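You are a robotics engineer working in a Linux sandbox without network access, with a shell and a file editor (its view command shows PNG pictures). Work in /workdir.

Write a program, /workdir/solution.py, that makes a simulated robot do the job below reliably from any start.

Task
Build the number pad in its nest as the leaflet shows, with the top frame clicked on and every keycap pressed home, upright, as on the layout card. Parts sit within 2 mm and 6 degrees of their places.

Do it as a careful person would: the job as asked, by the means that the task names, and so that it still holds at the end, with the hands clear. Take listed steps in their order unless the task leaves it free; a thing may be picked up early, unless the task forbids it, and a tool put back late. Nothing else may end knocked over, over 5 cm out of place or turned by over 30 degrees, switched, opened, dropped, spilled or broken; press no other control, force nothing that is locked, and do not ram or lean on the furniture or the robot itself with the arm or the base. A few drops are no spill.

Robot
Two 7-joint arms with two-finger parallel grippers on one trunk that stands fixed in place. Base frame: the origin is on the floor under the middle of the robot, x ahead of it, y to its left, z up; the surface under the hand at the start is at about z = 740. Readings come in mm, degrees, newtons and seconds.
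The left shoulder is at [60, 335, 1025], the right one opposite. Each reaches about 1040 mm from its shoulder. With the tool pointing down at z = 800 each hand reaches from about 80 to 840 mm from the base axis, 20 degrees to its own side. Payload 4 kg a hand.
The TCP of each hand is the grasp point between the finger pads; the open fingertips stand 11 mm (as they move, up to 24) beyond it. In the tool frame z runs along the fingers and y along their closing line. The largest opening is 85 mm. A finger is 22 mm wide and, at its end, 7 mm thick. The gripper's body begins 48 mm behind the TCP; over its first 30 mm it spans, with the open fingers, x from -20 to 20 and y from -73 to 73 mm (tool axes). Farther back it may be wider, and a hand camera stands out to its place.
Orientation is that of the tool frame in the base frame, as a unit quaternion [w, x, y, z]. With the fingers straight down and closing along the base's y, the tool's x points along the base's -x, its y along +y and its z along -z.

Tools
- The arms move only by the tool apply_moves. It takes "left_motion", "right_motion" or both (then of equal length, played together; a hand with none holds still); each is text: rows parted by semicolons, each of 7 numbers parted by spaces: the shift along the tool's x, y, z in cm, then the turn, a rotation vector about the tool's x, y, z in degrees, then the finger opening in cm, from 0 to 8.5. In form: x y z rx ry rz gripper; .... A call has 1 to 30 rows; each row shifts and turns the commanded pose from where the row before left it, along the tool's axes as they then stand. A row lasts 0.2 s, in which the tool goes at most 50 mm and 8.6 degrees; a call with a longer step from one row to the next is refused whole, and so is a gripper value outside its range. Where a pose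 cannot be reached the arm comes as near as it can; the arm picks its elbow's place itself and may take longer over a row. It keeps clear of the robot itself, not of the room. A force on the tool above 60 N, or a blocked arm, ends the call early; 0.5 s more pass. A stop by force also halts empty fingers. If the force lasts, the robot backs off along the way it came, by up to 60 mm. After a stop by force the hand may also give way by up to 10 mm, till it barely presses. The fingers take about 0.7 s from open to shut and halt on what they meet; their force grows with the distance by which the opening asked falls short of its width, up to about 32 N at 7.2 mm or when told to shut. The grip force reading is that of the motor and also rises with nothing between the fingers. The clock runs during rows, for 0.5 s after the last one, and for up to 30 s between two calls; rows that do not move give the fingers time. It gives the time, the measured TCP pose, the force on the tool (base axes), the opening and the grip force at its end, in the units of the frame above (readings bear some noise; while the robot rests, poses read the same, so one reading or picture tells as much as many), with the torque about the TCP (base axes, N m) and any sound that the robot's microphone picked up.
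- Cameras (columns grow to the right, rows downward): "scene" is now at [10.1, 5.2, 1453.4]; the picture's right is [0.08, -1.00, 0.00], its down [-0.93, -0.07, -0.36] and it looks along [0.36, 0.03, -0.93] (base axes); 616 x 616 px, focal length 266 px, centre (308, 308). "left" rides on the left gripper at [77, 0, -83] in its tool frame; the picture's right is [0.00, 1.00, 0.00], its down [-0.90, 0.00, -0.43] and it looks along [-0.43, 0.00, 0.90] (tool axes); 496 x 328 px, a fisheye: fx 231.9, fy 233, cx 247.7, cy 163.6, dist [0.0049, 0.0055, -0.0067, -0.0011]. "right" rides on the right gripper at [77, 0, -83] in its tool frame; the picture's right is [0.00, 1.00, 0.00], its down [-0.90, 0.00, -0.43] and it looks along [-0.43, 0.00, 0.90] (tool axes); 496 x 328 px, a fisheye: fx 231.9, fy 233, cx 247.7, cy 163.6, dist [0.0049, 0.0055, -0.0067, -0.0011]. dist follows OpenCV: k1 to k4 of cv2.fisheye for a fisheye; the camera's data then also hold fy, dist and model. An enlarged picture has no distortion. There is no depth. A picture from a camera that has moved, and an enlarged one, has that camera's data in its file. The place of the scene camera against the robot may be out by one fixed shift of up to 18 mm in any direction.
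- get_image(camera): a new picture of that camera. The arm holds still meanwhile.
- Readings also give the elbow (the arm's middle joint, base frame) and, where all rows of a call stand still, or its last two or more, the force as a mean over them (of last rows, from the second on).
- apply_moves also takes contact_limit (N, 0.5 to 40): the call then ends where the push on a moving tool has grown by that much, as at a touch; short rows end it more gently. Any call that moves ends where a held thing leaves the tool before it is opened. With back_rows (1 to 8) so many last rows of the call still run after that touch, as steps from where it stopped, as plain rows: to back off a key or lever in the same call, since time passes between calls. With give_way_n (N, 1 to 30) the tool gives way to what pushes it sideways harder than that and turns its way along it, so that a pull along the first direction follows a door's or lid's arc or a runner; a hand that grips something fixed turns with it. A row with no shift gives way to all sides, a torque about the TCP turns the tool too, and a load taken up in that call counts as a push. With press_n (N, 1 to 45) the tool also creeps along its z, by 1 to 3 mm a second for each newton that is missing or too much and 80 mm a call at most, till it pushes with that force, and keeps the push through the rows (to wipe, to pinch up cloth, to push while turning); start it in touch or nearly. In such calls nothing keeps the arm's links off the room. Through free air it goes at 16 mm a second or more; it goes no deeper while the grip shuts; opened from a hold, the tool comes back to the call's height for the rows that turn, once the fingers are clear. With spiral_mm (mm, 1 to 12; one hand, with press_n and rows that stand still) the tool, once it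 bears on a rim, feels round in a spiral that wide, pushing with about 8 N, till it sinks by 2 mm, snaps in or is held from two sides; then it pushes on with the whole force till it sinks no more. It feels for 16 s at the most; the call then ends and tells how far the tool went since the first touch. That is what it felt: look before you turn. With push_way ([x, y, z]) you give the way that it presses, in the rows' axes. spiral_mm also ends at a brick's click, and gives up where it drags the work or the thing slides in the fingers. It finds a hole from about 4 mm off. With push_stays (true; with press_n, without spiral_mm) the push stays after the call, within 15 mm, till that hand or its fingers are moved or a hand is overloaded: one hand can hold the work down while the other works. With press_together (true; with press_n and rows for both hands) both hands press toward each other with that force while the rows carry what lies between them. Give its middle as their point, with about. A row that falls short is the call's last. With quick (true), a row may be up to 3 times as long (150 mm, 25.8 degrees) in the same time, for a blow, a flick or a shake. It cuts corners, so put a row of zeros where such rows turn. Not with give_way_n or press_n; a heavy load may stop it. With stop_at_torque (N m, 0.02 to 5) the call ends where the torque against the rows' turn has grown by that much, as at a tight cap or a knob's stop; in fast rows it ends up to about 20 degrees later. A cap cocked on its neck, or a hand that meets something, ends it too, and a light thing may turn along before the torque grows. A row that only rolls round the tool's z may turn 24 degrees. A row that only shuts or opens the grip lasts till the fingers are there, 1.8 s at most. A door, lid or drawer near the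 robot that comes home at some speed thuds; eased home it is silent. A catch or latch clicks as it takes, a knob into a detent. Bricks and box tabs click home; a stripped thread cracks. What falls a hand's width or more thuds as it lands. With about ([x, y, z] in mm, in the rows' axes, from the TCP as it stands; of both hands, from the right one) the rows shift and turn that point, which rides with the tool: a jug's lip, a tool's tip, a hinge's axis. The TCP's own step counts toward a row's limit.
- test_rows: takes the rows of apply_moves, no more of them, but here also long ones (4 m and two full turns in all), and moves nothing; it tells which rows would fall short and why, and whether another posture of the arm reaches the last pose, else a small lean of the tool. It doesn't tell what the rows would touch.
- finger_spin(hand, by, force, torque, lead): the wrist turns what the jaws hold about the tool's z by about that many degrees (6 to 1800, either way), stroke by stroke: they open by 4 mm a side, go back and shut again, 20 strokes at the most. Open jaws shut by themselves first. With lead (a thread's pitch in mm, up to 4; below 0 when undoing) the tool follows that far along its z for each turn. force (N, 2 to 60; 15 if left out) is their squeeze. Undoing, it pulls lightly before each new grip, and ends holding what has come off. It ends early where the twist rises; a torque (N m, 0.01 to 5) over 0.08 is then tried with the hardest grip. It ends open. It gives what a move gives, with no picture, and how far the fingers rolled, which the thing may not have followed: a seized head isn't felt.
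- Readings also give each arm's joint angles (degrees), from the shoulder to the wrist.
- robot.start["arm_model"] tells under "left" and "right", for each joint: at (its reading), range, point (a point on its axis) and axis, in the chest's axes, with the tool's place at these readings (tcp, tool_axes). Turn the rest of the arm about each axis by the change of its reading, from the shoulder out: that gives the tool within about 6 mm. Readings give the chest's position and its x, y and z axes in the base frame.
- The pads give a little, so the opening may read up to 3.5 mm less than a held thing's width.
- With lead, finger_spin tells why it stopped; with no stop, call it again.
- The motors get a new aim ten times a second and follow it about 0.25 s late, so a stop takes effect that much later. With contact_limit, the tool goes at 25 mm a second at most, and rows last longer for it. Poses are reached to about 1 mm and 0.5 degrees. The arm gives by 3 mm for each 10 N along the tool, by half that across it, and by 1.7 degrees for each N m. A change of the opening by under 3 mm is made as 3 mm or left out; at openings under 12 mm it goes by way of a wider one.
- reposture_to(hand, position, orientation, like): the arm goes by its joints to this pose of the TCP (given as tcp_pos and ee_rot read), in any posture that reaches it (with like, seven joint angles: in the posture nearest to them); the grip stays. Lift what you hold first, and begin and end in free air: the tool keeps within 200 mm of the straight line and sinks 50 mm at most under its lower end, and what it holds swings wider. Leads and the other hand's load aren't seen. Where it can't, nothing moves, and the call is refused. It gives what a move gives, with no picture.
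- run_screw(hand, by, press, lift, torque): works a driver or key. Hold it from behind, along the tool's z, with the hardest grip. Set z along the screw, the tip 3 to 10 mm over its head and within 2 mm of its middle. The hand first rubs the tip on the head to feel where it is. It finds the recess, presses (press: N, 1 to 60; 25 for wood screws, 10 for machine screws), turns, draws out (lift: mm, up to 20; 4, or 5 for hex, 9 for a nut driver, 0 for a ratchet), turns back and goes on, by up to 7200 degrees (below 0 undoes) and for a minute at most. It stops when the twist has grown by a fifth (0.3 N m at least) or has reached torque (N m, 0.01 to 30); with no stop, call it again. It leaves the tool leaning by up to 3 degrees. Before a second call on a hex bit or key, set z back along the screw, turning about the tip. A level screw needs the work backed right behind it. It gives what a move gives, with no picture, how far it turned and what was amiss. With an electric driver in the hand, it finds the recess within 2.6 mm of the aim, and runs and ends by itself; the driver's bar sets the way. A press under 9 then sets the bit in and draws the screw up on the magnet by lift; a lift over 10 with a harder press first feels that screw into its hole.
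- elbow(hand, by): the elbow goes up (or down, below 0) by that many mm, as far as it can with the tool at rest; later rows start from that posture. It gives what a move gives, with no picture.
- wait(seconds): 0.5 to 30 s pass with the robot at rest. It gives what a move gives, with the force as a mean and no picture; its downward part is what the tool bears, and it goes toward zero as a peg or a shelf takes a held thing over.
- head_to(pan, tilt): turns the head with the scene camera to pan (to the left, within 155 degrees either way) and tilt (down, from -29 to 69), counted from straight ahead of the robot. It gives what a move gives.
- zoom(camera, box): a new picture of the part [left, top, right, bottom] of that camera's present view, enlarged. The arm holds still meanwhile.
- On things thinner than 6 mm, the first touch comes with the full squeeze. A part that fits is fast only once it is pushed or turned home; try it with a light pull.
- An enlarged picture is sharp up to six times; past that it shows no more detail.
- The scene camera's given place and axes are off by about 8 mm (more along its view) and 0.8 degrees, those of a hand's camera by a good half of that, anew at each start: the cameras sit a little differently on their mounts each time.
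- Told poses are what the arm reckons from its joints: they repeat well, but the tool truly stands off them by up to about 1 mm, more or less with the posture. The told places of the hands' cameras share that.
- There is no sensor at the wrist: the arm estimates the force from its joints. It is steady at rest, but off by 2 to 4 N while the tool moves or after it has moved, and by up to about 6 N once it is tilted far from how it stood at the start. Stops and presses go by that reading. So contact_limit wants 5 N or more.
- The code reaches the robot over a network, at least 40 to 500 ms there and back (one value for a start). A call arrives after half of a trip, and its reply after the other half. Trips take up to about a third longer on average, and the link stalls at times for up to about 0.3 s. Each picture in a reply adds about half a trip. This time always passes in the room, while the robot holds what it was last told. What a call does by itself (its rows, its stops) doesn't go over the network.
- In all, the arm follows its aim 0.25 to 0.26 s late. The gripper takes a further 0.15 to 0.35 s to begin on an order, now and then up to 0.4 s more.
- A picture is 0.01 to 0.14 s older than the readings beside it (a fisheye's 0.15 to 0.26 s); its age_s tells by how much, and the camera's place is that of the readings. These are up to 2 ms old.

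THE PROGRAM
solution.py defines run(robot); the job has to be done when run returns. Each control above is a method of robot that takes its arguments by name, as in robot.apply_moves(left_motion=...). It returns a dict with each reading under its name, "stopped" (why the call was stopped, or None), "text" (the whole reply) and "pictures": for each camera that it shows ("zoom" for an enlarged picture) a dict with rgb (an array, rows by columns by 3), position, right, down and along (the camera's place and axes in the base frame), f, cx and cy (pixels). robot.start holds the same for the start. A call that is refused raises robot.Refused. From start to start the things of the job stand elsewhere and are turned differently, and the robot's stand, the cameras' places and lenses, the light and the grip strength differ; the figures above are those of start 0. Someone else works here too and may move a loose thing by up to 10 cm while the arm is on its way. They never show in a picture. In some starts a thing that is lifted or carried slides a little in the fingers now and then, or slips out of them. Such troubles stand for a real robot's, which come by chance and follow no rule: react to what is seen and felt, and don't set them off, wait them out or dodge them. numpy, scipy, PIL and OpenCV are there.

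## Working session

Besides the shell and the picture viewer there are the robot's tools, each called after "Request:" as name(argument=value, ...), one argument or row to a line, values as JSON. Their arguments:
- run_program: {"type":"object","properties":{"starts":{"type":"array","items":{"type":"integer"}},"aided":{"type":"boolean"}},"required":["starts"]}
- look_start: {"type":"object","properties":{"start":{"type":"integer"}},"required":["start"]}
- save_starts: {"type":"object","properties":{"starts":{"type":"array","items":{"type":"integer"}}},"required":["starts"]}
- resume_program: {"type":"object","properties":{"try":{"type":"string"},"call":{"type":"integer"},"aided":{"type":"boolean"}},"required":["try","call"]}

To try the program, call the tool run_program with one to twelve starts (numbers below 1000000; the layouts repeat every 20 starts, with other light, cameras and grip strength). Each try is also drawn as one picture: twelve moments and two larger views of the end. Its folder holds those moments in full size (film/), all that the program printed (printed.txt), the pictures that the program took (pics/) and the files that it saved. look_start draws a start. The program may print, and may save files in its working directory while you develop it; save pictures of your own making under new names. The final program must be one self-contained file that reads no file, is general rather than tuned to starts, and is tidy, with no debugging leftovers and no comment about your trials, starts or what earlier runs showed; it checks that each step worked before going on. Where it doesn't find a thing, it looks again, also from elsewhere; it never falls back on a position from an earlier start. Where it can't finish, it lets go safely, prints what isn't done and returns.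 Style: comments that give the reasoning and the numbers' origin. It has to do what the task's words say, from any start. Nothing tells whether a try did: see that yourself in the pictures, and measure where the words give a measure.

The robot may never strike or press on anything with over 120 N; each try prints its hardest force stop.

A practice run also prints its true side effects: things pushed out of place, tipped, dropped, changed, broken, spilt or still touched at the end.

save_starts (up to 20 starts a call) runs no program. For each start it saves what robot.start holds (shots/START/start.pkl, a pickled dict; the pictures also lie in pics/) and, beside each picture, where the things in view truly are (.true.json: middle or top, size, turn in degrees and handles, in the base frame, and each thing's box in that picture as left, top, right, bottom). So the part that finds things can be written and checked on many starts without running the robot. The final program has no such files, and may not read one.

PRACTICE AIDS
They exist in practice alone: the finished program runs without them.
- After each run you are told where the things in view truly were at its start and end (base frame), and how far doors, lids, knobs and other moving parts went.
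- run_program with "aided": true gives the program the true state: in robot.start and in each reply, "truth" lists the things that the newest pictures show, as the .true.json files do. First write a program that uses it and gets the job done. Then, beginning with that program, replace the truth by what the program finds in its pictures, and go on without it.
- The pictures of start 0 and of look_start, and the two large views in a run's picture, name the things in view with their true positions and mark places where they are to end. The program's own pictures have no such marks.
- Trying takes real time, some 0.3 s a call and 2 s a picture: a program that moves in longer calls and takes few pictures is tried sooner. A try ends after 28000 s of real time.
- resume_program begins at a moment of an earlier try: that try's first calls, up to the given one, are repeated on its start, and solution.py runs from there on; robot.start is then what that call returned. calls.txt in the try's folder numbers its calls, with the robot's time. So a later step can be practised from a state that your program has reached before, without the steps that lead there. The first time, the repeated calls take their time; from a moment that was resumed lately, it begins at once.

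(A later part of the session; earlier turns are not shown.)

View /workdir/pics/ends041.png

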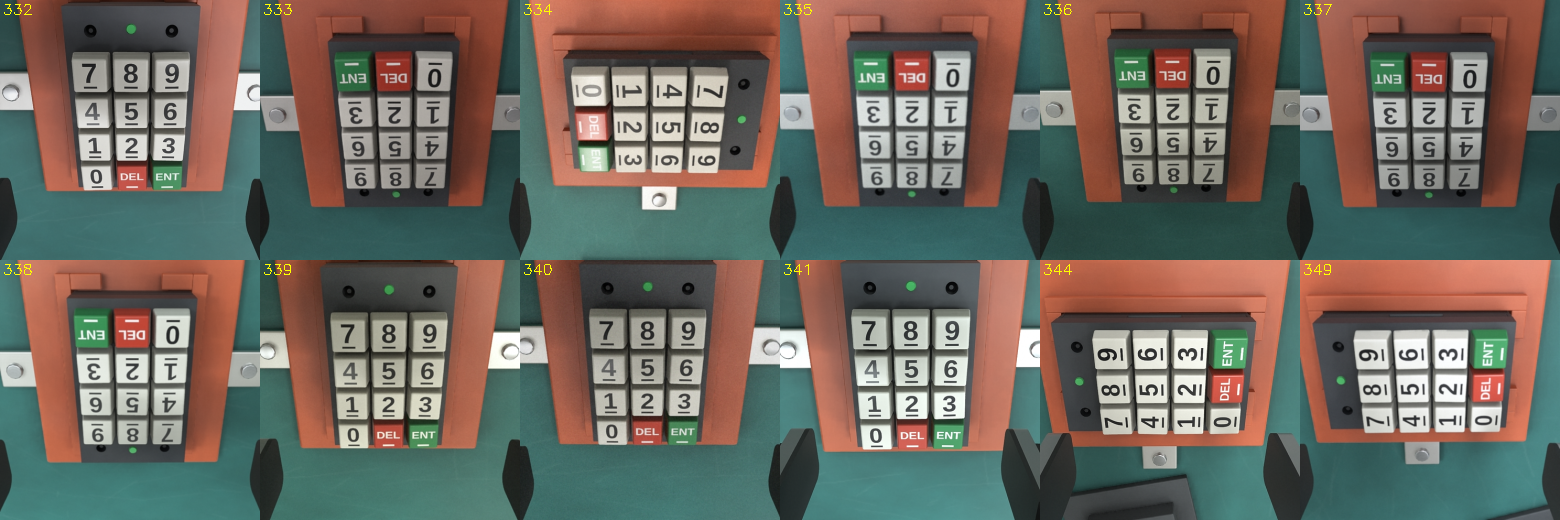

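Request:
run_program(
  starts=[342,343,345,346,347,348,350,351,355,356,358,359],
  aided=false,
)

```text
start 342: the program ran to its end; ended at 564 s after 407 calls; force stops 0; side effects: none; picture: runs/042_start342/film.png
truly, at the start (base frame, mm): green membrane middle [500.0, 182.0, 757.0], turned -61.0 degrees; blue dome sheet middle [543.0, 105.0, 759.0], turned -61.0 degrees; top frame middle [458.0, 259.0, 761.0], turned -61.0 degrees; seven keycap middle [595.0, -235.0, 749.0], turned 36.0 degrees; eight keycap middle [587.0, -124.0, 749.0], turned -74.0 degrees; nine keycap middle [538.0, -176.0, 749.0], turned -139.0 degrees; four keycap middle [307.0, 5.0, 749.0], turned -175.0 degrees; five keycap middle [271.0, -218.0, 749.0], turned 96.0 degrees; six keycap middle [311.0, -261.0, 749.0], turned -4.0 degrees; one keycap middle [587.0, -382.0, 749.0], turned -100.0 degrees; two keycap middle [430.0, -190.0, 749.0], turned 19.0 degrees; three keycap middle [380.0, -407.0, 749.0], turned 107.0 degrees; zero keycap middle [558.0, -335.0, 749.0], turned -141.0 degrees; delete keycap middle [554.0, -241.0, 749.0], turned -171.0 degrees; enter keycap middle [325.0, -187.0, 749.0], turned -27.0 degrees; keycap carrier middle [460.0, -290.0, 745.0], turned -90.0 degrees
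truly, at the end (base frame, mm): green membrane middle [460.0, -74.0, 755.0], turned -90.0 degrees; blue dome sheet middle [460.0, -74.0, 758.0], turned -90.0 degrees; top frame middle [460.0, -74.0, 766.0], turned -90.0 degrees; seven keycap middle [481.0, -55.0, 772.0], turned -90.0 degrees; eight keycap middle [481.0, -74.0, 772.0], turned -90.0 degrees; nine keycap middle [481.0, -93.0, 772.0], turned -90.0 degrees; four keycap middle [462.0, -55.0, 772.0], turned -90.0 degrees; five keycap middle [462.0, -74.0, 772.0], turned -90.0 degrees; six keycap middle [462.0, -93.0, 772.0], turned -90.0 degrees; one keycap middle [443.0, -55.0, 772.0], turned -90.0 degrees; two keycap middle [443.0, -74.0, 772.0], turned -90.0 degrees; three keycap middle [443.0, -93.0, 772.0], turned -90.0 degrees; zero keycap middle [424.0, -55.0, 772.0], turned -90.0 degrees; delete keycap middle [424.0, -74.0, 772.0], turned -90.0 degrees; enter keycap middle [424.0, -93.0, 772.0], turned -91.0 degrees; yellow plug middle [403.0, 562.0, 746.0], turned -180.0 degrees
key ENT: it is not in the fingers
The number pad is built.

start 343: the program ran to its end; ended at 616 s after 396 calls; force stops 0; side effects: none; picture: runs/042_start343/film.png
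truly, at the start (base frame, mm): green membrane middle [576.0, 240.0, 757.0], turned -81.0 degrees; blue dome sheet middle [590.0, 153.0, 759.0], turned -81.0 degrees; top frame middle [563.0, 327.0, 761.0], turned -81.0 degrees; seven keycap middle [622.0, -132.0, 749.0], turned 145.0 degrees; eight keycap middle [342.0, -336.0, 749.0], turned 143.0 degrees; nine keycap middle [478.0, 94.0, 749.0], turned -180.0 degrees; four keycap middle [574.0, -125.0, 749.0], turned 12.0 degrees; five keycap middle [480.0, -377.0, 749.0], turned -135.0 degrees; six keycap middle [433.0, 100.0, 749.0], turned 34.0 degrees; one keycap middle [347.0, -279.0, 749.0], turned 93.0 degrees; two keycap middle [370.0, 36.0, 749.0], turned -118.0 degrees; three keycap middle [620.0, -185.0, 749.0], turned 134.0 degrees; zero keycap middle [618.0, 44.0, 749.0], turned 65.0 degrees; delete keycap middle [395.0, -23.0, 749.0], turned 1.0 degrees; enter keycap middle [621.0, -7.0, 749.0], turned -150.0 degrees; keycap carrier middle [510.0, -240.0, 745.0], turned -90.0 degrees
truly, at the end (base frame, mm): green membrane middle [510.0, -24.0, 755.0], turned -90.0 degrees; blue dome sheet middle [510.0, -24.0, 758.0], turned -90.0 degrees; top frame middle [510.0, -25.0, 766.0], turned -90.0 degrees; seven keycap middle [531.0, -6.0, 772.0], turned -91.0 degrees; eight keycap middle [531.0, -25.0, 772.0], turned -89.0 degrees; nine keycap middle [531.0, -44.0, 772.0], turned -89.0 degrees; four keycap middle [512.0, -6.0, 772.0], turned -90.0 degrees; five keycap middle [512.0, -25.0, 772.0], turned -90.0 degrees; six keycap middle [512.0, -44.0, 772.0], turned -90.0 degrees; one keycap middle [493.0, -6.0, 772.0], turned -90.0 degrees; two keycap middle [493.0, -25.0, 772.0], turned -91.0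 degrees; three keycap middle [493.0, -44.0, 772.0], turned -90.0 degrees; zero keycap middle [474.0, -6.0, 772.0], turned -90.0 degrees; delete keycap middle [474.0, -25.0, 772.0], turned -90.0 degrees; enter keycap middle [474.0, -44.0, 772.0], turned -91.0 degrees; blue plug middle [359.0, 576.0, 746.0], turned 180.0 degrees
the green membrane: it is not in the fingers
the green membrane: not where it was
key 8: it is not in the fingers
key 1: it is not in the fingers
The number pad is built.

start 345: the program ran to its end; ended at 554 s after 377 calls; force stops 0; side effects: none; picture: runs/042_start345/film.png
truly, at the start (base frame, mm): green membrane middle [523.0, 289.0, 757.0], turned -96.0 degrees; blue dome sheet middle [513.0, 202.0, 759.0], turned -96.0 degrees; top frame middle [532.0, 377.0, 761.0], turned -96.0 degrees; seven keycap middle [660.0, 162.0, 749.0], turned -4.0 degrees; eight keycap middle [373.0, -90.0, 749.0], turned 113.0 degrees; nine keycap middle [506.0, -323.0, 749.0], turned 82.0 degrees; four keycap middle [672.0, 15.0, 749.0], turned -28.0 degrees; five keycap middle [724.0, 7.0, 749.0], turned 130.0 degrees; six keycap middle [389.0, 20.0, 749.0], turned -140.0 degrees; one keycap middle [432.0, -144.0, 749.0], turned -163.0 degrees; two keycap middle [718.0, -118.0, 749.0], turned 139.0 degrees; three keycap middle [564.0, -304.0, 749.0], turned 76.0 degrees; zero keycap middle [395.0, -287.0, 749.0], turned -161.0 degrees; delete keycap middle [664.0, -321.0, 749.0], turned -93.0 degrees; enter keycap middle [669.0, -62.0, 749.0], turned 80.0 degrees; parts rest middle [523.0, 289.0, 748.0], turned -96.0 degrees
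truly, at the end (base frame, mm): green membrane middle [561.0, 25.0, 755.0], turned -90.0 degrees; blue dome sheet middle [560.0, 25.0, 758.0], turned -90.0 degrees; top frame middle [560.0, 25.0, 766.0], turned -90.0 degrees; seven keycap middle [581.0, 45.0, 772.0], turned -90.0 degrees; eight keycap middle [581.0, 26.0, 772.0], turned -90.0 degrees; nine keycap middle [581.0, 7.0, 772.0], turned -90.0 degrees; four keycap middle [562.0, 44.0, 772.0], turned -89.0 degrees; five keycap middle [562.0, 25.0, 772.0], turned -90.0 degrees; six keycap middle [562.0, 6.0, 772.0], turned -90.0 degrees; one keycap middle [543.0, 44.0, 772.0], turned -89.0 degrees; two keycap middle [543.0, 25.0, 772.0], turned -90.0 degrees; three keycap middle [543.0, 6.0, 772.0], turned -90.0 degrees; zero keycap middle [524.0, 44.0, 772.0], turned -90.0 degrees; delete keycap middle [524.0, 25.0, 772.0], turned -89.0 degrees; enter keycap middle [524.0, 6.0, 772.0], turned -90.0 degrees; yellow connector box middle [440.0, -570.0, 748.0], turned -87.0 degrees
key 2: it is not in the fingers
The number pad is built.

start 346: the program ran to its end; ended at 511 s after 366 calls; force stops 0; side effects: none; picture: runs/042_start346/film.png
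truly, at the start (base frame, mm): green membrane middle [468.0, 198.0, 757.0], turned -93.0 degrees; blue dome sheet middle [464.0, 110.0, 759.0], turned -93.0 degrees; top frame middle [472.0, 286.0, 761.0], turned -93.0 degrees; seven keycap middle [315.0, -208.0, 749.0], turned 39.0 degrees; eight keycap middle [311.0, -143.0, 749.0], turned 83.0 degrees; nine keycap middle [297.0, -279.0, 749.0], turned -157.0 degrees; four keycap middle [304.0, -56.0, 749.0], turned 131.0 degrees; five keycap middle [562.0, -63.0, 749.0], turned 142.0 degrees; six keycap middle [282.0, 69.0, 749.0], turned 166.0 degrees; one keycap middle [375.0, -208.0, 749.0], turned 171.0 degrees; two keycap middle [285.0, -383.0, 749.0], turned 143.0 degrees; three keycap middle [567.0, 9.0, 749.0], turned 110.0 degrees; zero keycap middle [524.0, 27.0, 749.0], turned 36.0 degrees; delete keycap middle [568.0, -263.0, 749.0], turned -136.0 degrees; enter keycap middle [533.0, -178.0, 749.0], turned 148.0 degrees; parts rest middle [468.0, 198.0, 748.0], turned -93.0 degrees
truly, at the end (base frame, mm): green membrane middle [460.0, -75.0, 755.0], turned -89.0 degrees; blue dome sheet middle [460.0, -75.0, 758.0], turned -90.0 degrees; top frame middle [460.0, -75.0, 766.0], turned -90.0 degrees; seven keycap middle [481.0, -56.0, 772.0], turned -90.0 degrees; eight keycap middle [481.0, -75.0, 772.0], turned -89.0 degrees; nine keycap middle [481.0, -94.0, 772.0], turned -90.0 degrees; four keycap middle [462.0, -56.0, 772.0], turned -89.0 degrees; five keycap middle [462.0, -75.0, 772.0], turned -89.0 degrees; six keycap middle [462.0, -94.0, 772.0], turned -91.0 degrees; one keycap middle [443.0, -56.0, 772.0], turned -90.0 degrees; two keycap middle [443.0, -75.0, 772.0], turned -90.0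 degrees; three keycap middle [443.0, -94.0, 772.0], turned -90.0 degrees; zero keycap middle [424.0, -57.0, 772.0], turned -89.0 degrees; delete keycap middle [424.0, -76.0, 772.0], turned -90.0 degrees; enter keycap middle [424.0, -95.0, 772.0], turned -90.0 degrees; yellow plug middle [403.0, 561.0, 746.0], turned 180.0 degrees
The number pad is built.

start 347: the program ran to its end; ended at 521 s after 370 calls; force stops 0; side effects: none; picture: runs/042_start347/film.png
truly, at the start (base frame, mm): green membrane middle [431.0, 246.0, 757.0], turned -95.0 degrees; blue dome sheet middle [424.0, 159.0, 759.0], turned -95.0 degrees; top frame middle [438.0, 334.0, 761.0], turned -95.0 degrees; seven keycap middle [610.0, 59.0, 749.0], turned 14.0 degrees; eight keycap middle [364.0, -114.0, 749.0], turned 16.0 degrees; nine keycap middle [643.0, -149.0, 749.0], turned -127.0 degrees; four keycap middle [376.0, 10.0, 749.0], turned 65.0 degrees; five keycap middle [377.0, -223.0, 749.0], turned -146.0 degrees; six keycap middle [575.0, -120.0, 749.0], turned -95.0 degrees; one keycap middle [419.0, -233.0, 749.0], turned -54.0 degrees; two keycap middle [563.0, 148.0, 749.0], turned -30.0 degrees; three keycap middle [615.0, -97.0, 749.0], turned 138.0 degrees; zero keycap middle [403.0, -55.0, 749.0], turned 51.0 degrees; delete keycap middle [441.0, -124.0, 749.0], turned 127.0 degrees; enter keycap middle [632.0, 20.0, 749.0], turned -123.0 degrees; parts rest middle [431.0, 246.0, 748.0], turned -95.0 degrees
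truly, at the end (base frame, mm): green membrane middle [511.0, -24.0, 755.0], turned -90.0 degrees; blue dome sheet middle [510.0, -24.0, 758.0], turned -90.0 degrees; top frame middle [511.0, -24.0, 766.0], turned -90.0 degrees; seven keycap middle [531.0, -5.0, 772.0], turned -91.0 degrees; eight keycap middle [531.0, -24.0, 772.0], turned -90.0 degrees; nine keycap middle [531.0, -43.0, 772.0], turned -91.0 degrees; four keycap middle [512.0, -5.0, 772.0], turned -91.0 degrees; five keycap middle [512.0, -24.0, 772.0], turned -90.0 degrees; six keycap middle [512.0, -43.0, 772.0], turned -90.0 degrees; one keycap middle [493.0, -5.0, 772.0], turned -90.0 degrees; two keycap middle [493.0, -24.0, 772.0], turned -90.0 degrees; three keycap middle [493.0, -43.0, 772.0], turned -89.0 degrees; zero keycap middle [474.0, -5.0, 772.0], turned -90.0 degrees; delete keycap middle [474.0, -24.0, 772.0], turned -91.0 degrees; enter keycap middle [474.0, -43.0, 772.0], turned -89.0 degrees; blue plug middle [359.0, 577.0, 746.0], turned -180.0 degrees
key 4: it is not in the fingers
The number pad is built.

start 348: the program ran to its end; ended at 617 s after 345 calls; force stops 0; side effects: none; picture: runs/042_start348/film.png
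truly, at the start (base frame, mm): green membrane middle [436.0, 248.0, 757.0], turned -94.0 degrees; blue dome sheet middle [429.0, 160.0, 759.0], turned -94.0 degrees; top frame middle [442.0, 336.0, 761.0], turned -94.0 degrees; seven keycap middle [474.0, -258.0, 753.0], turned 6.0 degrees; eight keycap middle [357.0, -109.0, 749.0], turned 11.0 degrees; nine keycap middle [646.0, -16.0, 749.0], turned 88.0 degrees; four keycap middle [358.0, -270.0, 749.0], turned -74.0 degrees; five keycap middle [643.0, -282.0, 749.0], turned 24.0 degrees; six keycap middle [394.0, -84.0, 749.0], turned -103.0 degrees; one keycap middle [358.0, -154.0, 749.0], turned -156.0 degrees; two keycap middle [554.0, -128.0, 749.0], turned 72.0 degrees; three keycap middle [614.0, -68.0, 749.0], turned 140.0 degrees; zero keycap middle [333.0, -31.0, 749.0], turned -86.0 degrees; delete keycap middle [657.0, -361.0, 749.0], turned -145.0 degrees; enter keycap middle [649.0, -144.0, 749.0], turned 4.0 degrees; keycap carrier middle [510.0, -240.0, 745.0], turned -90.0 degrees
truly, at the end (base frame, mm): green membrane middle [510.0, -25.0, 755.0], turned -90.0 degrees; blue dome sheet middle [510.0, -25.0, 758.0], turned -90.0 degrees; top frame middle [510.0, -24.0, 766.0], turned -90.0 degrees; seven keycap middle [531.0, -5.0, 772.0], turned -90.0 degrees; eight keycap middle [531.0, -24.0, 772.0], turned -90.0 degrees; nine keycap middle [531.0, -43.0, 772.0], turned -89.0 degrees; four keycap middle [512.0, -5.0, 772.0], turned -91.0 degrees; five keycap middle [512.0, -24.0, 772.0], turned -90.0 degrees; six keycap middle [512.0, -43.0, 772.0], turned -92.0 degrees; one keycap middle [493.0, -5.0, 772.0], turned -90.0 degrees; two keycap middle [493.0, -24.0, 772.0], turned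 -90.0 degrees; three keycap middle [493.0, -43.0, 772.0], turned -89.0 degrees; zero keycap middle [474.0, -5.0, 772.0], turned -90.0 degrees; delete keycap middle [474.0, -24.0, 772.0], turned -91.0 degrees; enter keycap middle [474.0, -43.0, 772.0], turned -90.0 degrees; blue plug middle [359.0, 577.0, 746.0], turned -180.0 degrees
The number pad is built.

start 350: the program ran to its end; ended at 573 s after 385 calls; force stops 0; side effects: none; picture: runs/042_start350/film.png
truly, at the start (base frame, mm): green membrane middle [358.0, 264.0, 757.0], turned -67.0 degrees; blue dome sheet middle [392.0, 183.0, 759.0], turned -67.0 degrees; top frame middle [323.0, 345.0, 761.0], turned -67.0 degrees; seven keycap middle [558.0, -216.0, 749.0], turned -69.0 degrees; eight keycap middle [364.0, -203.0, 749.0], turned -93.0 degrees; nine keycap middle [331.0, -88.0, 749.0], turned -148.0 degrees; four keycap middle [645.0, -101.0, 749.0], turned -119.0 degrees; five keycap middle [535.0, -64.0, 749.0], turned -147.0 degrees; six keycap middle [470.0, -76.0, 749.0], turned 159.0 degrees; one keycap middle [305.0, -35.0, 749.0], turned -105.0 degrees; two keycap middle [333.0, -237.0, 749.0], turned -40.0 degrees; three keycap middle [521.0, -322.0, 749.0], turned -26.0 degrees; zero keycap middle [585.0, 13.0, 749.0], turned 172.0 degrees; delete keycap middle [517.0, 156.0, 749.0], turned -54.0 degrees; enter keycap middle [446.0, -326.0, 749.0], turned 98.0 degrees; leaflet middle [747.0, 161.0, 873.0], turned -83.0 degrees
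truly, at the end (base frame, mm): green membrane middle [460.0, 26.0, 755.0], turned -90.0 degrees; blue dome sheet middle [460.0, 26.0, 758.0], turned -90.0 degrees; top frame middle [460.0, 26.0, 766.0], turned -90.0 degrees; seven keycap middle [481.0, 45.0, 772.0], turned -89.0 degrees; eight keycap middle [481.0, 26.0, 772.0], turned -91.0 degrees; nine keycap middle [481.0, 7.0, 772.0], turned -90.0 degrees; four keycap middle [462.0, 45.0, 772.0], turned -90.0 degrees; five keycap middle [462.0, 26.0, 772.0], turned -90.0 degrees; six keycap middle [462.0, 7.0, 772.0], turned -90.0 degrees; one keycap middle [443.0, 45.0, 772.0], turned -90.0 degrees; two keycap middle [443.0, 26.0, 772.0], turned -89.0 degrees; three keycap middle [443.0, 7.0, 772.0], turned -90.0 degrees; zero keycap middle [424.0, 45.0, 772.0], turned -90.0 degrees; delete keycap middle [424.0, 26.0, 772.0], turned -89.0 degrees; enter keycap middle [424.0, 7.0, 772.0], turned -89.0 degrees; blue dome box middle [425.0, -570.0, 748.0], turned -90.0 degrees
key 8: it is not in the fingers
key 8: not where it was
The number pad is built.

start 351: the program ran to its end; ended at 590 s after 348 calls; force stops 0; side effects: none; picture: runs/042_start351/film.png
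truly, at the start (base frame, mm): green membrane middle [514.0, 320.0, 757.0], turned -90.0 degrees; blue dome sheet middle [514.0, 232.0, 759.0], turned -90.0 degrees; top frame middle [514.0, 408.0, 761.0], turned -90.0 degrees; seven keycap middle [563.0, -8.0, 749.0], turned -70.0 degrees; eight keycap middle [426.0, 203.0, 749.0], turned -15.0 degrees; nine keycap middle [457.0, -316.0, 749.0], turned 138.0 degrees; four keycap middle [608.0, -279.0, 749.0], turned -44.0 degrees; five keycap middle [400.0, -293.0, 749.0], turned 54.0 degrees; six keycap middle [326.0, -42.0, 749.0], turned 64.0 degrees; one keycap middle [520.0, -27.0, 749.0], turned 68.0 degrees; two keycap middle [631.0, -169.0, 749.0], turned -4.0 degrees; three keycap middle [378.0, 44.0, 749.0], turned -101.0 degrees; zero keycap middle [388.0, -60.0, 749.0], turned 56.0 degrees; delete keycap middle [601.0, -79.0, 749.0], turned -96.0 degrees; enter keycap middle [634.0, -121.0, 749.0], turned 128.0 degrees; keycap carrier middle [510.0, -140.0, 745.0], turned -90.0 degrees
truly, at the end (base frame, mm): green membrane middle [510.0, 75.0, 755.0], turned -90.0 degrees; blue dome sheet middle [510.0, 75.0, 758.0], turned -90.0 degrees; top frame middle [510.0, 76.0, 766.0], turned -90.0 degrees; seven keycap middle [531.0, 95.0, 772.0], turned -90.0 degrees; eight keycap middle [531.0, 76.0, 772.0], turned -90.0 degrees; nine keycap middle [531.0, 57.0, 772.0], turned -91.0 degrees; four keycap middle [512.0, 95.0, 772.0], turned -90.0 degrees; five keycap middle [512.0, 76.0, 772.0], turned -90.0 degrees; six keycap middle [512.0, 57.0, 772.0], turned -89.0 degrees; one keycap middle [493.0, 95.0, 772.0], turned -89.0 degrees; two keycap middle [493.0, 76.0, 772.0], turned -90.0 degrees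; three keycap middle [493.0, 57.0, 772.0], turned -91.0 degrees; zero keycap middle [474.0, 94.0, 772.0], turned -90.0 degrees; delete keycap middle [474.0, 75.0, 772.0], turned -90.0 degrees; enter keycap middle [474.0, 56.0, 772.0], turned -90.0 degrees; yellow connector box middle [390.0, -520.0, 748.0], turned -87.0 degrees
The number pad is built.

start 355: the program ran to its end; ended at 578 s after 372 calls; force stops 0; side effects: none; picture: runs/042_start355/film.png
truly, at the start (base frame, mm): green membrane middle [426.0, 238.0, 757.0], turned -115.0 degrees; blue dome sheet middle [388.0, 158.0, 759.0], turned -115.0 degrees; top frame middle [463.0, 318.0, 761.0], turned -115.0 degrees; seven keycap middle [502.0, -162.0, 749.0], turned -122.0 degrees; eight keycap middle [271.0, -243.0, 749.0], turned -178.0 degrees; nine keycap middle [518.0, -364.0, 749.0], turned -50.0 degrees; four keycap middle [497.0, -59.0, 748.0], turned 166.0 degrees; five keycap middle [277.0, -320.0, 749.0], turned 39.0 degrees; six keycap middle [220.0, 96.0, 749.0], turned -161.0 degrees; one keycap middle [547.0, 31.0, 749.0], turned 108.0 degrees; two keycap middle [235.0, -127.0, 749.0], turned -156.0 degrees; three keycap middle [474.0, 62.0, 749.0], turned -116.0 degrees; zero keycap middle [517.0, -216.0, 749.0], turned 143.0 degrees; delete keycap middle [570.0, -81.0, 749.0], turned -95.0 degrees; enter keycap middle [552.0, -126.0, 749.0], turned -105.0 degrees; key layout card middle [664.0, -315.0, 873.0], turned -84.0 degrees
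truly, at the end (base frame, mm): green membrane middle [411.0, -24.0, 755.0], turned -90.0 degrees; blue dome sheet middle [410.0, -24.0, 758.0], turned -90.0 degrees; top frame middle [410.0, -24.0, 766.0], turned -90.0 degrees; seven keycap middle [431.0, -5.0, 772.0], turned -91.0 degrees; eight keycap middle [431.0, -24.0, 772.0], turned -89.0 degrees; nine keycap middle [431.0, -43.0, 772.0], turned -91.0 degrees; four keycap middle [412.0, -5.0, 772.0], turned -90.0 degrees; five keycap middle [412.0, -24.0, 772.0], turned -90.0 degrees; six keycap middle [412.0, -43.0, 772.0], turned -90.0 degrees; one keycap middle [393.0, -5.0, 772.0], turned -89.0 degrees; two keycap middle [393.0, -24.0, 772.0], turned -90.0 degrees; three keycap middle [393.0, -43.0, 772.0], turned -91.0 degrees; zero keycap middle [374.0, -5.0, 772.0], turned -90.0 degrees; delete keycap middle [374.0, -24.0, 772.0], turned -90.0 degrees; enter keycap middle [374.0, -43.0, 772.0], turned -90.0 degrees; yellow plug middle [353.0, 612.0, 746.0], turned -180.0 degrees
The number pad is built.

start 356: the program ran to its end; ended at 696 s after 421 calls; force stops 0; side effects: none; picture: runs/042_start356/film.png
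truly, at the start (base frame, mm): green membrane middle [445.0, 199.0, 757.0], turned -88.0 degrees; blue dome sheet middle [448.0, 111.0, 759.0], turned -88.0 degrees; top frame middle [443.0, 287.0, 761.0], turned -88.0 degrees; seven keycap middle [528.0, -18.0, 749.0], turned -178.0 degrees; eight keycap middle [251.0, -271.0, 749.0], turned 156.0 degrees; nine keycap middle [369.0, 28.0, 749.0], turned -121.0 degrees; four keycap middle [253.0, -318.0, 749.0], turned 152.0 degrees; five keycap middle [473.0, -169.0, 749.0], turned 42.0 degrees; six keycap middle [297.0, -268.0, 749.0], turned -34.0 degrees; one keycap middle [385.0, -158.0, 749.0], turned 136.0 degrees; two keycap middle [375.0, -430.0, 749.0], turned -134.0 degrees; three keycap middle [543.0, 88.0, 749.0], turned 64.0 degrees; zero keycap middle [285.0, -124.0, 749.0], turned -150.0 degrees; delete keycap middle [518.0, -77.0, 749.0], turned 59.0 degrees; enter keycap middle [617.0, -180.0, 749.0], turned -84.0 degrees; keycap carrier middle [410.0, -290.0, 745.0], turned -90.0 degrees
truly, at the end (base frame, mm): green membrane middle [411.0, -74.0, 755.0], turned -90.0 degrees; blue dome sheet middle [410.0, -74.0, 758.0], turned -90.0 degrees; top frame middle [410.0, -74.0, 766.0], turned -90.0 degrees; seven keycap middle [431.0, -55.0, 772.0], turned -89.0 degrees; eight keycap middle [431.0, -74.0, 772.0], turned -90.0 degrees; nine keycap middle [431.0, -93.0, 772.0], turned -90.0 degrees; four keycap middle [412.0, -55.0, 772.0], turned -90.0 degrees; five keycap middle [412.0, -74.0, 772.0], turned -90.0 degrees; six keycap middle [412.0, -93.0, 772.0], turned -91.0 degrees; one keycap middle [393.0, -55.0, 772.0], turned -89.0 degrees; two keycap middle [393.0, -74.0, 772.0],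 turned -90.0 degrees; three keycap middle [393.0, -93.0, 772.0], turned -89.0 degrees; zero keycap middle [374.0, -55.0, 772.0], turned -89.0 degrees; delete keycap middle [374.0, -74.0, 772.0], turned -89.0 degrees; enter keycap middle [374.0, -93.0, 772.0], turned -90.0 degrees; yellow plug middle [353.0, 562.0, 746.0], turned -180.0 degrees
The number pad is built.

start 358: the program ran to its end; ended at 505 s after 367 calls; force stops 0; side effects: none; picture: runs/042_start358/film.png
truly, at the start (base frame, mm): green membrane middle [413.0, 102.0, 757.0], turned -76.0 degrees; blue dome sheet middle [434.0, 16.0, 759.0], turned -76.0 degrees; top frame middle [393.0, 187.0, 761.0], turned -76.0 degrees; seven keycap middle [393.0, -449.0, 749.0], turned 14.0 degrees; eight keycap middle [326.0, -230.0, 749.0], turned -99.0 degrees; nine keycap middle [593.0, -391.0, 749.0], turned -91.0 degrees; four keycap middle [583.0, -108.0, 749.0], turned 26.0 degrees; five keycap middle [537.0, -254.0, 749.0], turned -157.0 degrees; six keycap middle [301.0, -410.0, 749.0], turned 146.0 degrees; one keycap middle [333.0, -95.0, 749.0], turned -127.0 degrees; two keycap middle [448.0, -483.0, 749.0], turned 81.0 degrees; three keycap middle [575.0, -150.0, 749.0], turned -160.0 degrees; zero keycap middle [327.0, -173.0, 749.0], turned -140.0 degrees; delete keycap middle [526.0, -214.0, 749.0], turned -99.0 degrees; enter keycap middle [415.0, -244.0, 748.0], turned -164.0 degrees; keycap carrier middle [460.0, -340.0, 745.0], turned -90.0 degrees
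truly, at the end (base frame, mm): green membrane middle [461.0, -124.0, 755.0], turned -90.0 degrees; blue dome sheet middle [460.0, -124.0, 758.0], turned -90.0 degrees; top frame middle [461.0, -124.0, 766.0], turned -90.0 degrees; seven keycap middle [481.0, -105.0, 772.0], turned -89.0 degrees; eight keycap middle [481.0, -124.0, 772.0], turned -90.0 degrees; nine keycap middle [481.0, -143.0, 772.0], turned -90.0 degrees; four keycap middle [462.0, -105.0, 772.0], turned -90.0 degrees; five keycap middle [462.0, -124.0, 772.0], turned -90.0 degrees; six keycap middle [462.0, -143.0, 772.0], turned -90.0 degrees; one keycap middle [443.0, -105.0, 772.0], turned -90.0 degrees; two keycap middle [443.0, -124.0, 772.0], turned -91.0 degrees; three keycap middle [443.0, -143.0, 772.0], turned -88.0 degrees; zero keycap middle [424.0, -105.0, 772.0], turned -90.0 degrees; delete keycap middle [424.0, -124.0, 772.0], turned -90.0 degrees; enter keycap middle [424.0, -143.0, 772.0], turned -91.0 degrees; yellow plug middle [403.0, 512.0, 746.0], turned -180.0 degrees
The number pad is built.

start 359: the program ran to its end; ended at 618 s after 377 calls; force stops 0; side effects: none; picture: runs/042_start359/film.png
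truly, at the start (base frame, mm): green membrane middle [323.0, 271.0, 757.0], turned -79.0 degrees; blue dome sheet middle [339.0, 184.0, 759.0], turned -79.0 degrees; top frame middle [306.0, 357.0, 761.0], turned -79.0 degrees; seven keycap middle [532.0, -338.0, 749.0], turned -52.0 degrees; eight keycap middle [286.0, -66.0, 749.0], turned -116.0 degrees; nine keycap middle [244.0, -217.0, 749.0], turned 25.0 degrees; four keycap middle [518.0, 56.0, 749.0], turned 77.0 degrees; five keycap middle [557.0, -158.0, 749.0], turned 42.0 degrees; six keycap middle [260.0, 11.0, 749.0], turned -143.0 degrees; one keycap middle [337.0, -81.0, 749.0], turned 79.0 degrees; two keycap middle [569.0, -212.0, 749.0], turned -123.0 degrees; three keycap middle [326.0, -216.0, 749.0], turned 66.0 degrees; zero keycap middle [553.0, -84.0, 749.0], turned -176.0 degrees; delete keycap middle [480.0, -59.0, 749.0], turned -47.0 degrees; enter keycap middle [472.0, 106.0, 748.0], turned -19.0 degrees; key layout card middle [724.0, -187.0, 873.0], turned -100.0 degrees
truly, at the end (base frame, mm): green membrane middle [410.0, 26.0, 755.0], turned -90.0 degrees; blue dome sheet middle [410.0, 26.0, 758.0], turned -90.0 degrees; top frame middle [410.0, 25.0, 766.0], turned -90.0 degrees; seven keycap middle [431.0, 44.0, 772.0], turned -89.0 degrees; eight keycap middle [431.0, 25.0, 772.0], turned -91.0 degrees; nine keycap middle [431.0, 6.0, 772.0], turned -90.0 degrees; four keycap middle [412.0, 44.0, 772.0], turned -90.0 degrees; five keycap middle [412.0, 25.0, 772.0], turned -90.0 degrees; six keycap middle [412.0, 6.0, 772.0], turned -89.0 degrees; one keycap middle [393.0, 45.0, 772.0], turned -90.0 degrees; two keycap middle [393.0, 26.0, 772.0], turned -90.0 degrees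; three keycap middle [393.0, 7.0, 772.0], turned -91.0 degrees; zero keycap middle [374.0, 45.0, 772.0], turned -90.0 degrees; delete keycap middle [374.0, 26.0, 772.0], turned -90.0 degrees; enter keycap middle [374.0, 7.0, 772.0], turned -90.0 degrees; blue dome box middle [375.0, -570.0, 748.0], turned -90.0 degrees
The number pad is built.
```

```bash
cd /workdir; cmp solution.py dev/final_041.py && cmp solution.py runs/042_start359/solution.py && echo same; for d in runs/04[12]_start*; do echo "${d##*start} $(grep -c 'not in the fingers' $d/printed.txt) $(tail -1 $d/printed.txt)"; done | awk '{n++; if($2>0)k++; s+=$2; if($0~/is built/)b++} END{print n" tries, "b" built, "k" with slips, "s" slips"}'; grep -h "not in the fingers" runs/04[12]_start*/printed.txt | sed 's/key .*:/key:/' | sort | uniq -c; python3 - <<'E'
import glob,cv2,numpy as np
ims=[]
for d in sorted(glob.glob('runs/042_start*')):
    f=sorted(glob.glob(d+'/pics/*_zoom.png'),key=lambda f:int(f.split('/')[-1].split('_')[0]))[-1]
    im=cv2.resize(cv2.imread(f),(200,200),interpolation=cv2.INTER_AREA); cv2.putText(im,d[-3:],(2,14),0,.5,(0,255,255)); ims.append(im)
cv2.imwrite('pics/ends042.png',np.vstack([np.hstack(ims[:6]),np.hstack(ims[6:])]))
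E
```

```text
same
24 tries, 24 built, 13 with slips, 21 slips
     18 key: it is not in the fingers
      2 the blue dome sheet: it is not in the fingers
      1 the green membrane: it is not in the fingers
```

View /workdir/pics/ends042.png

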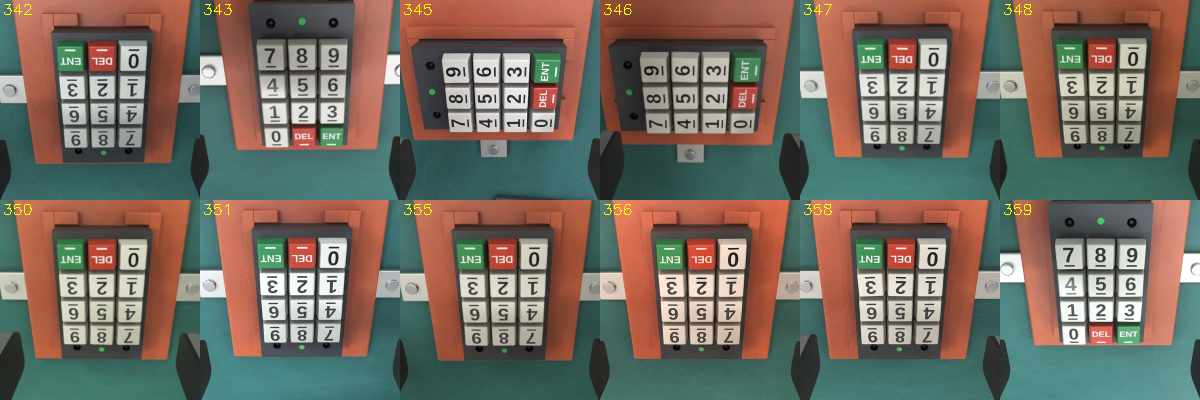

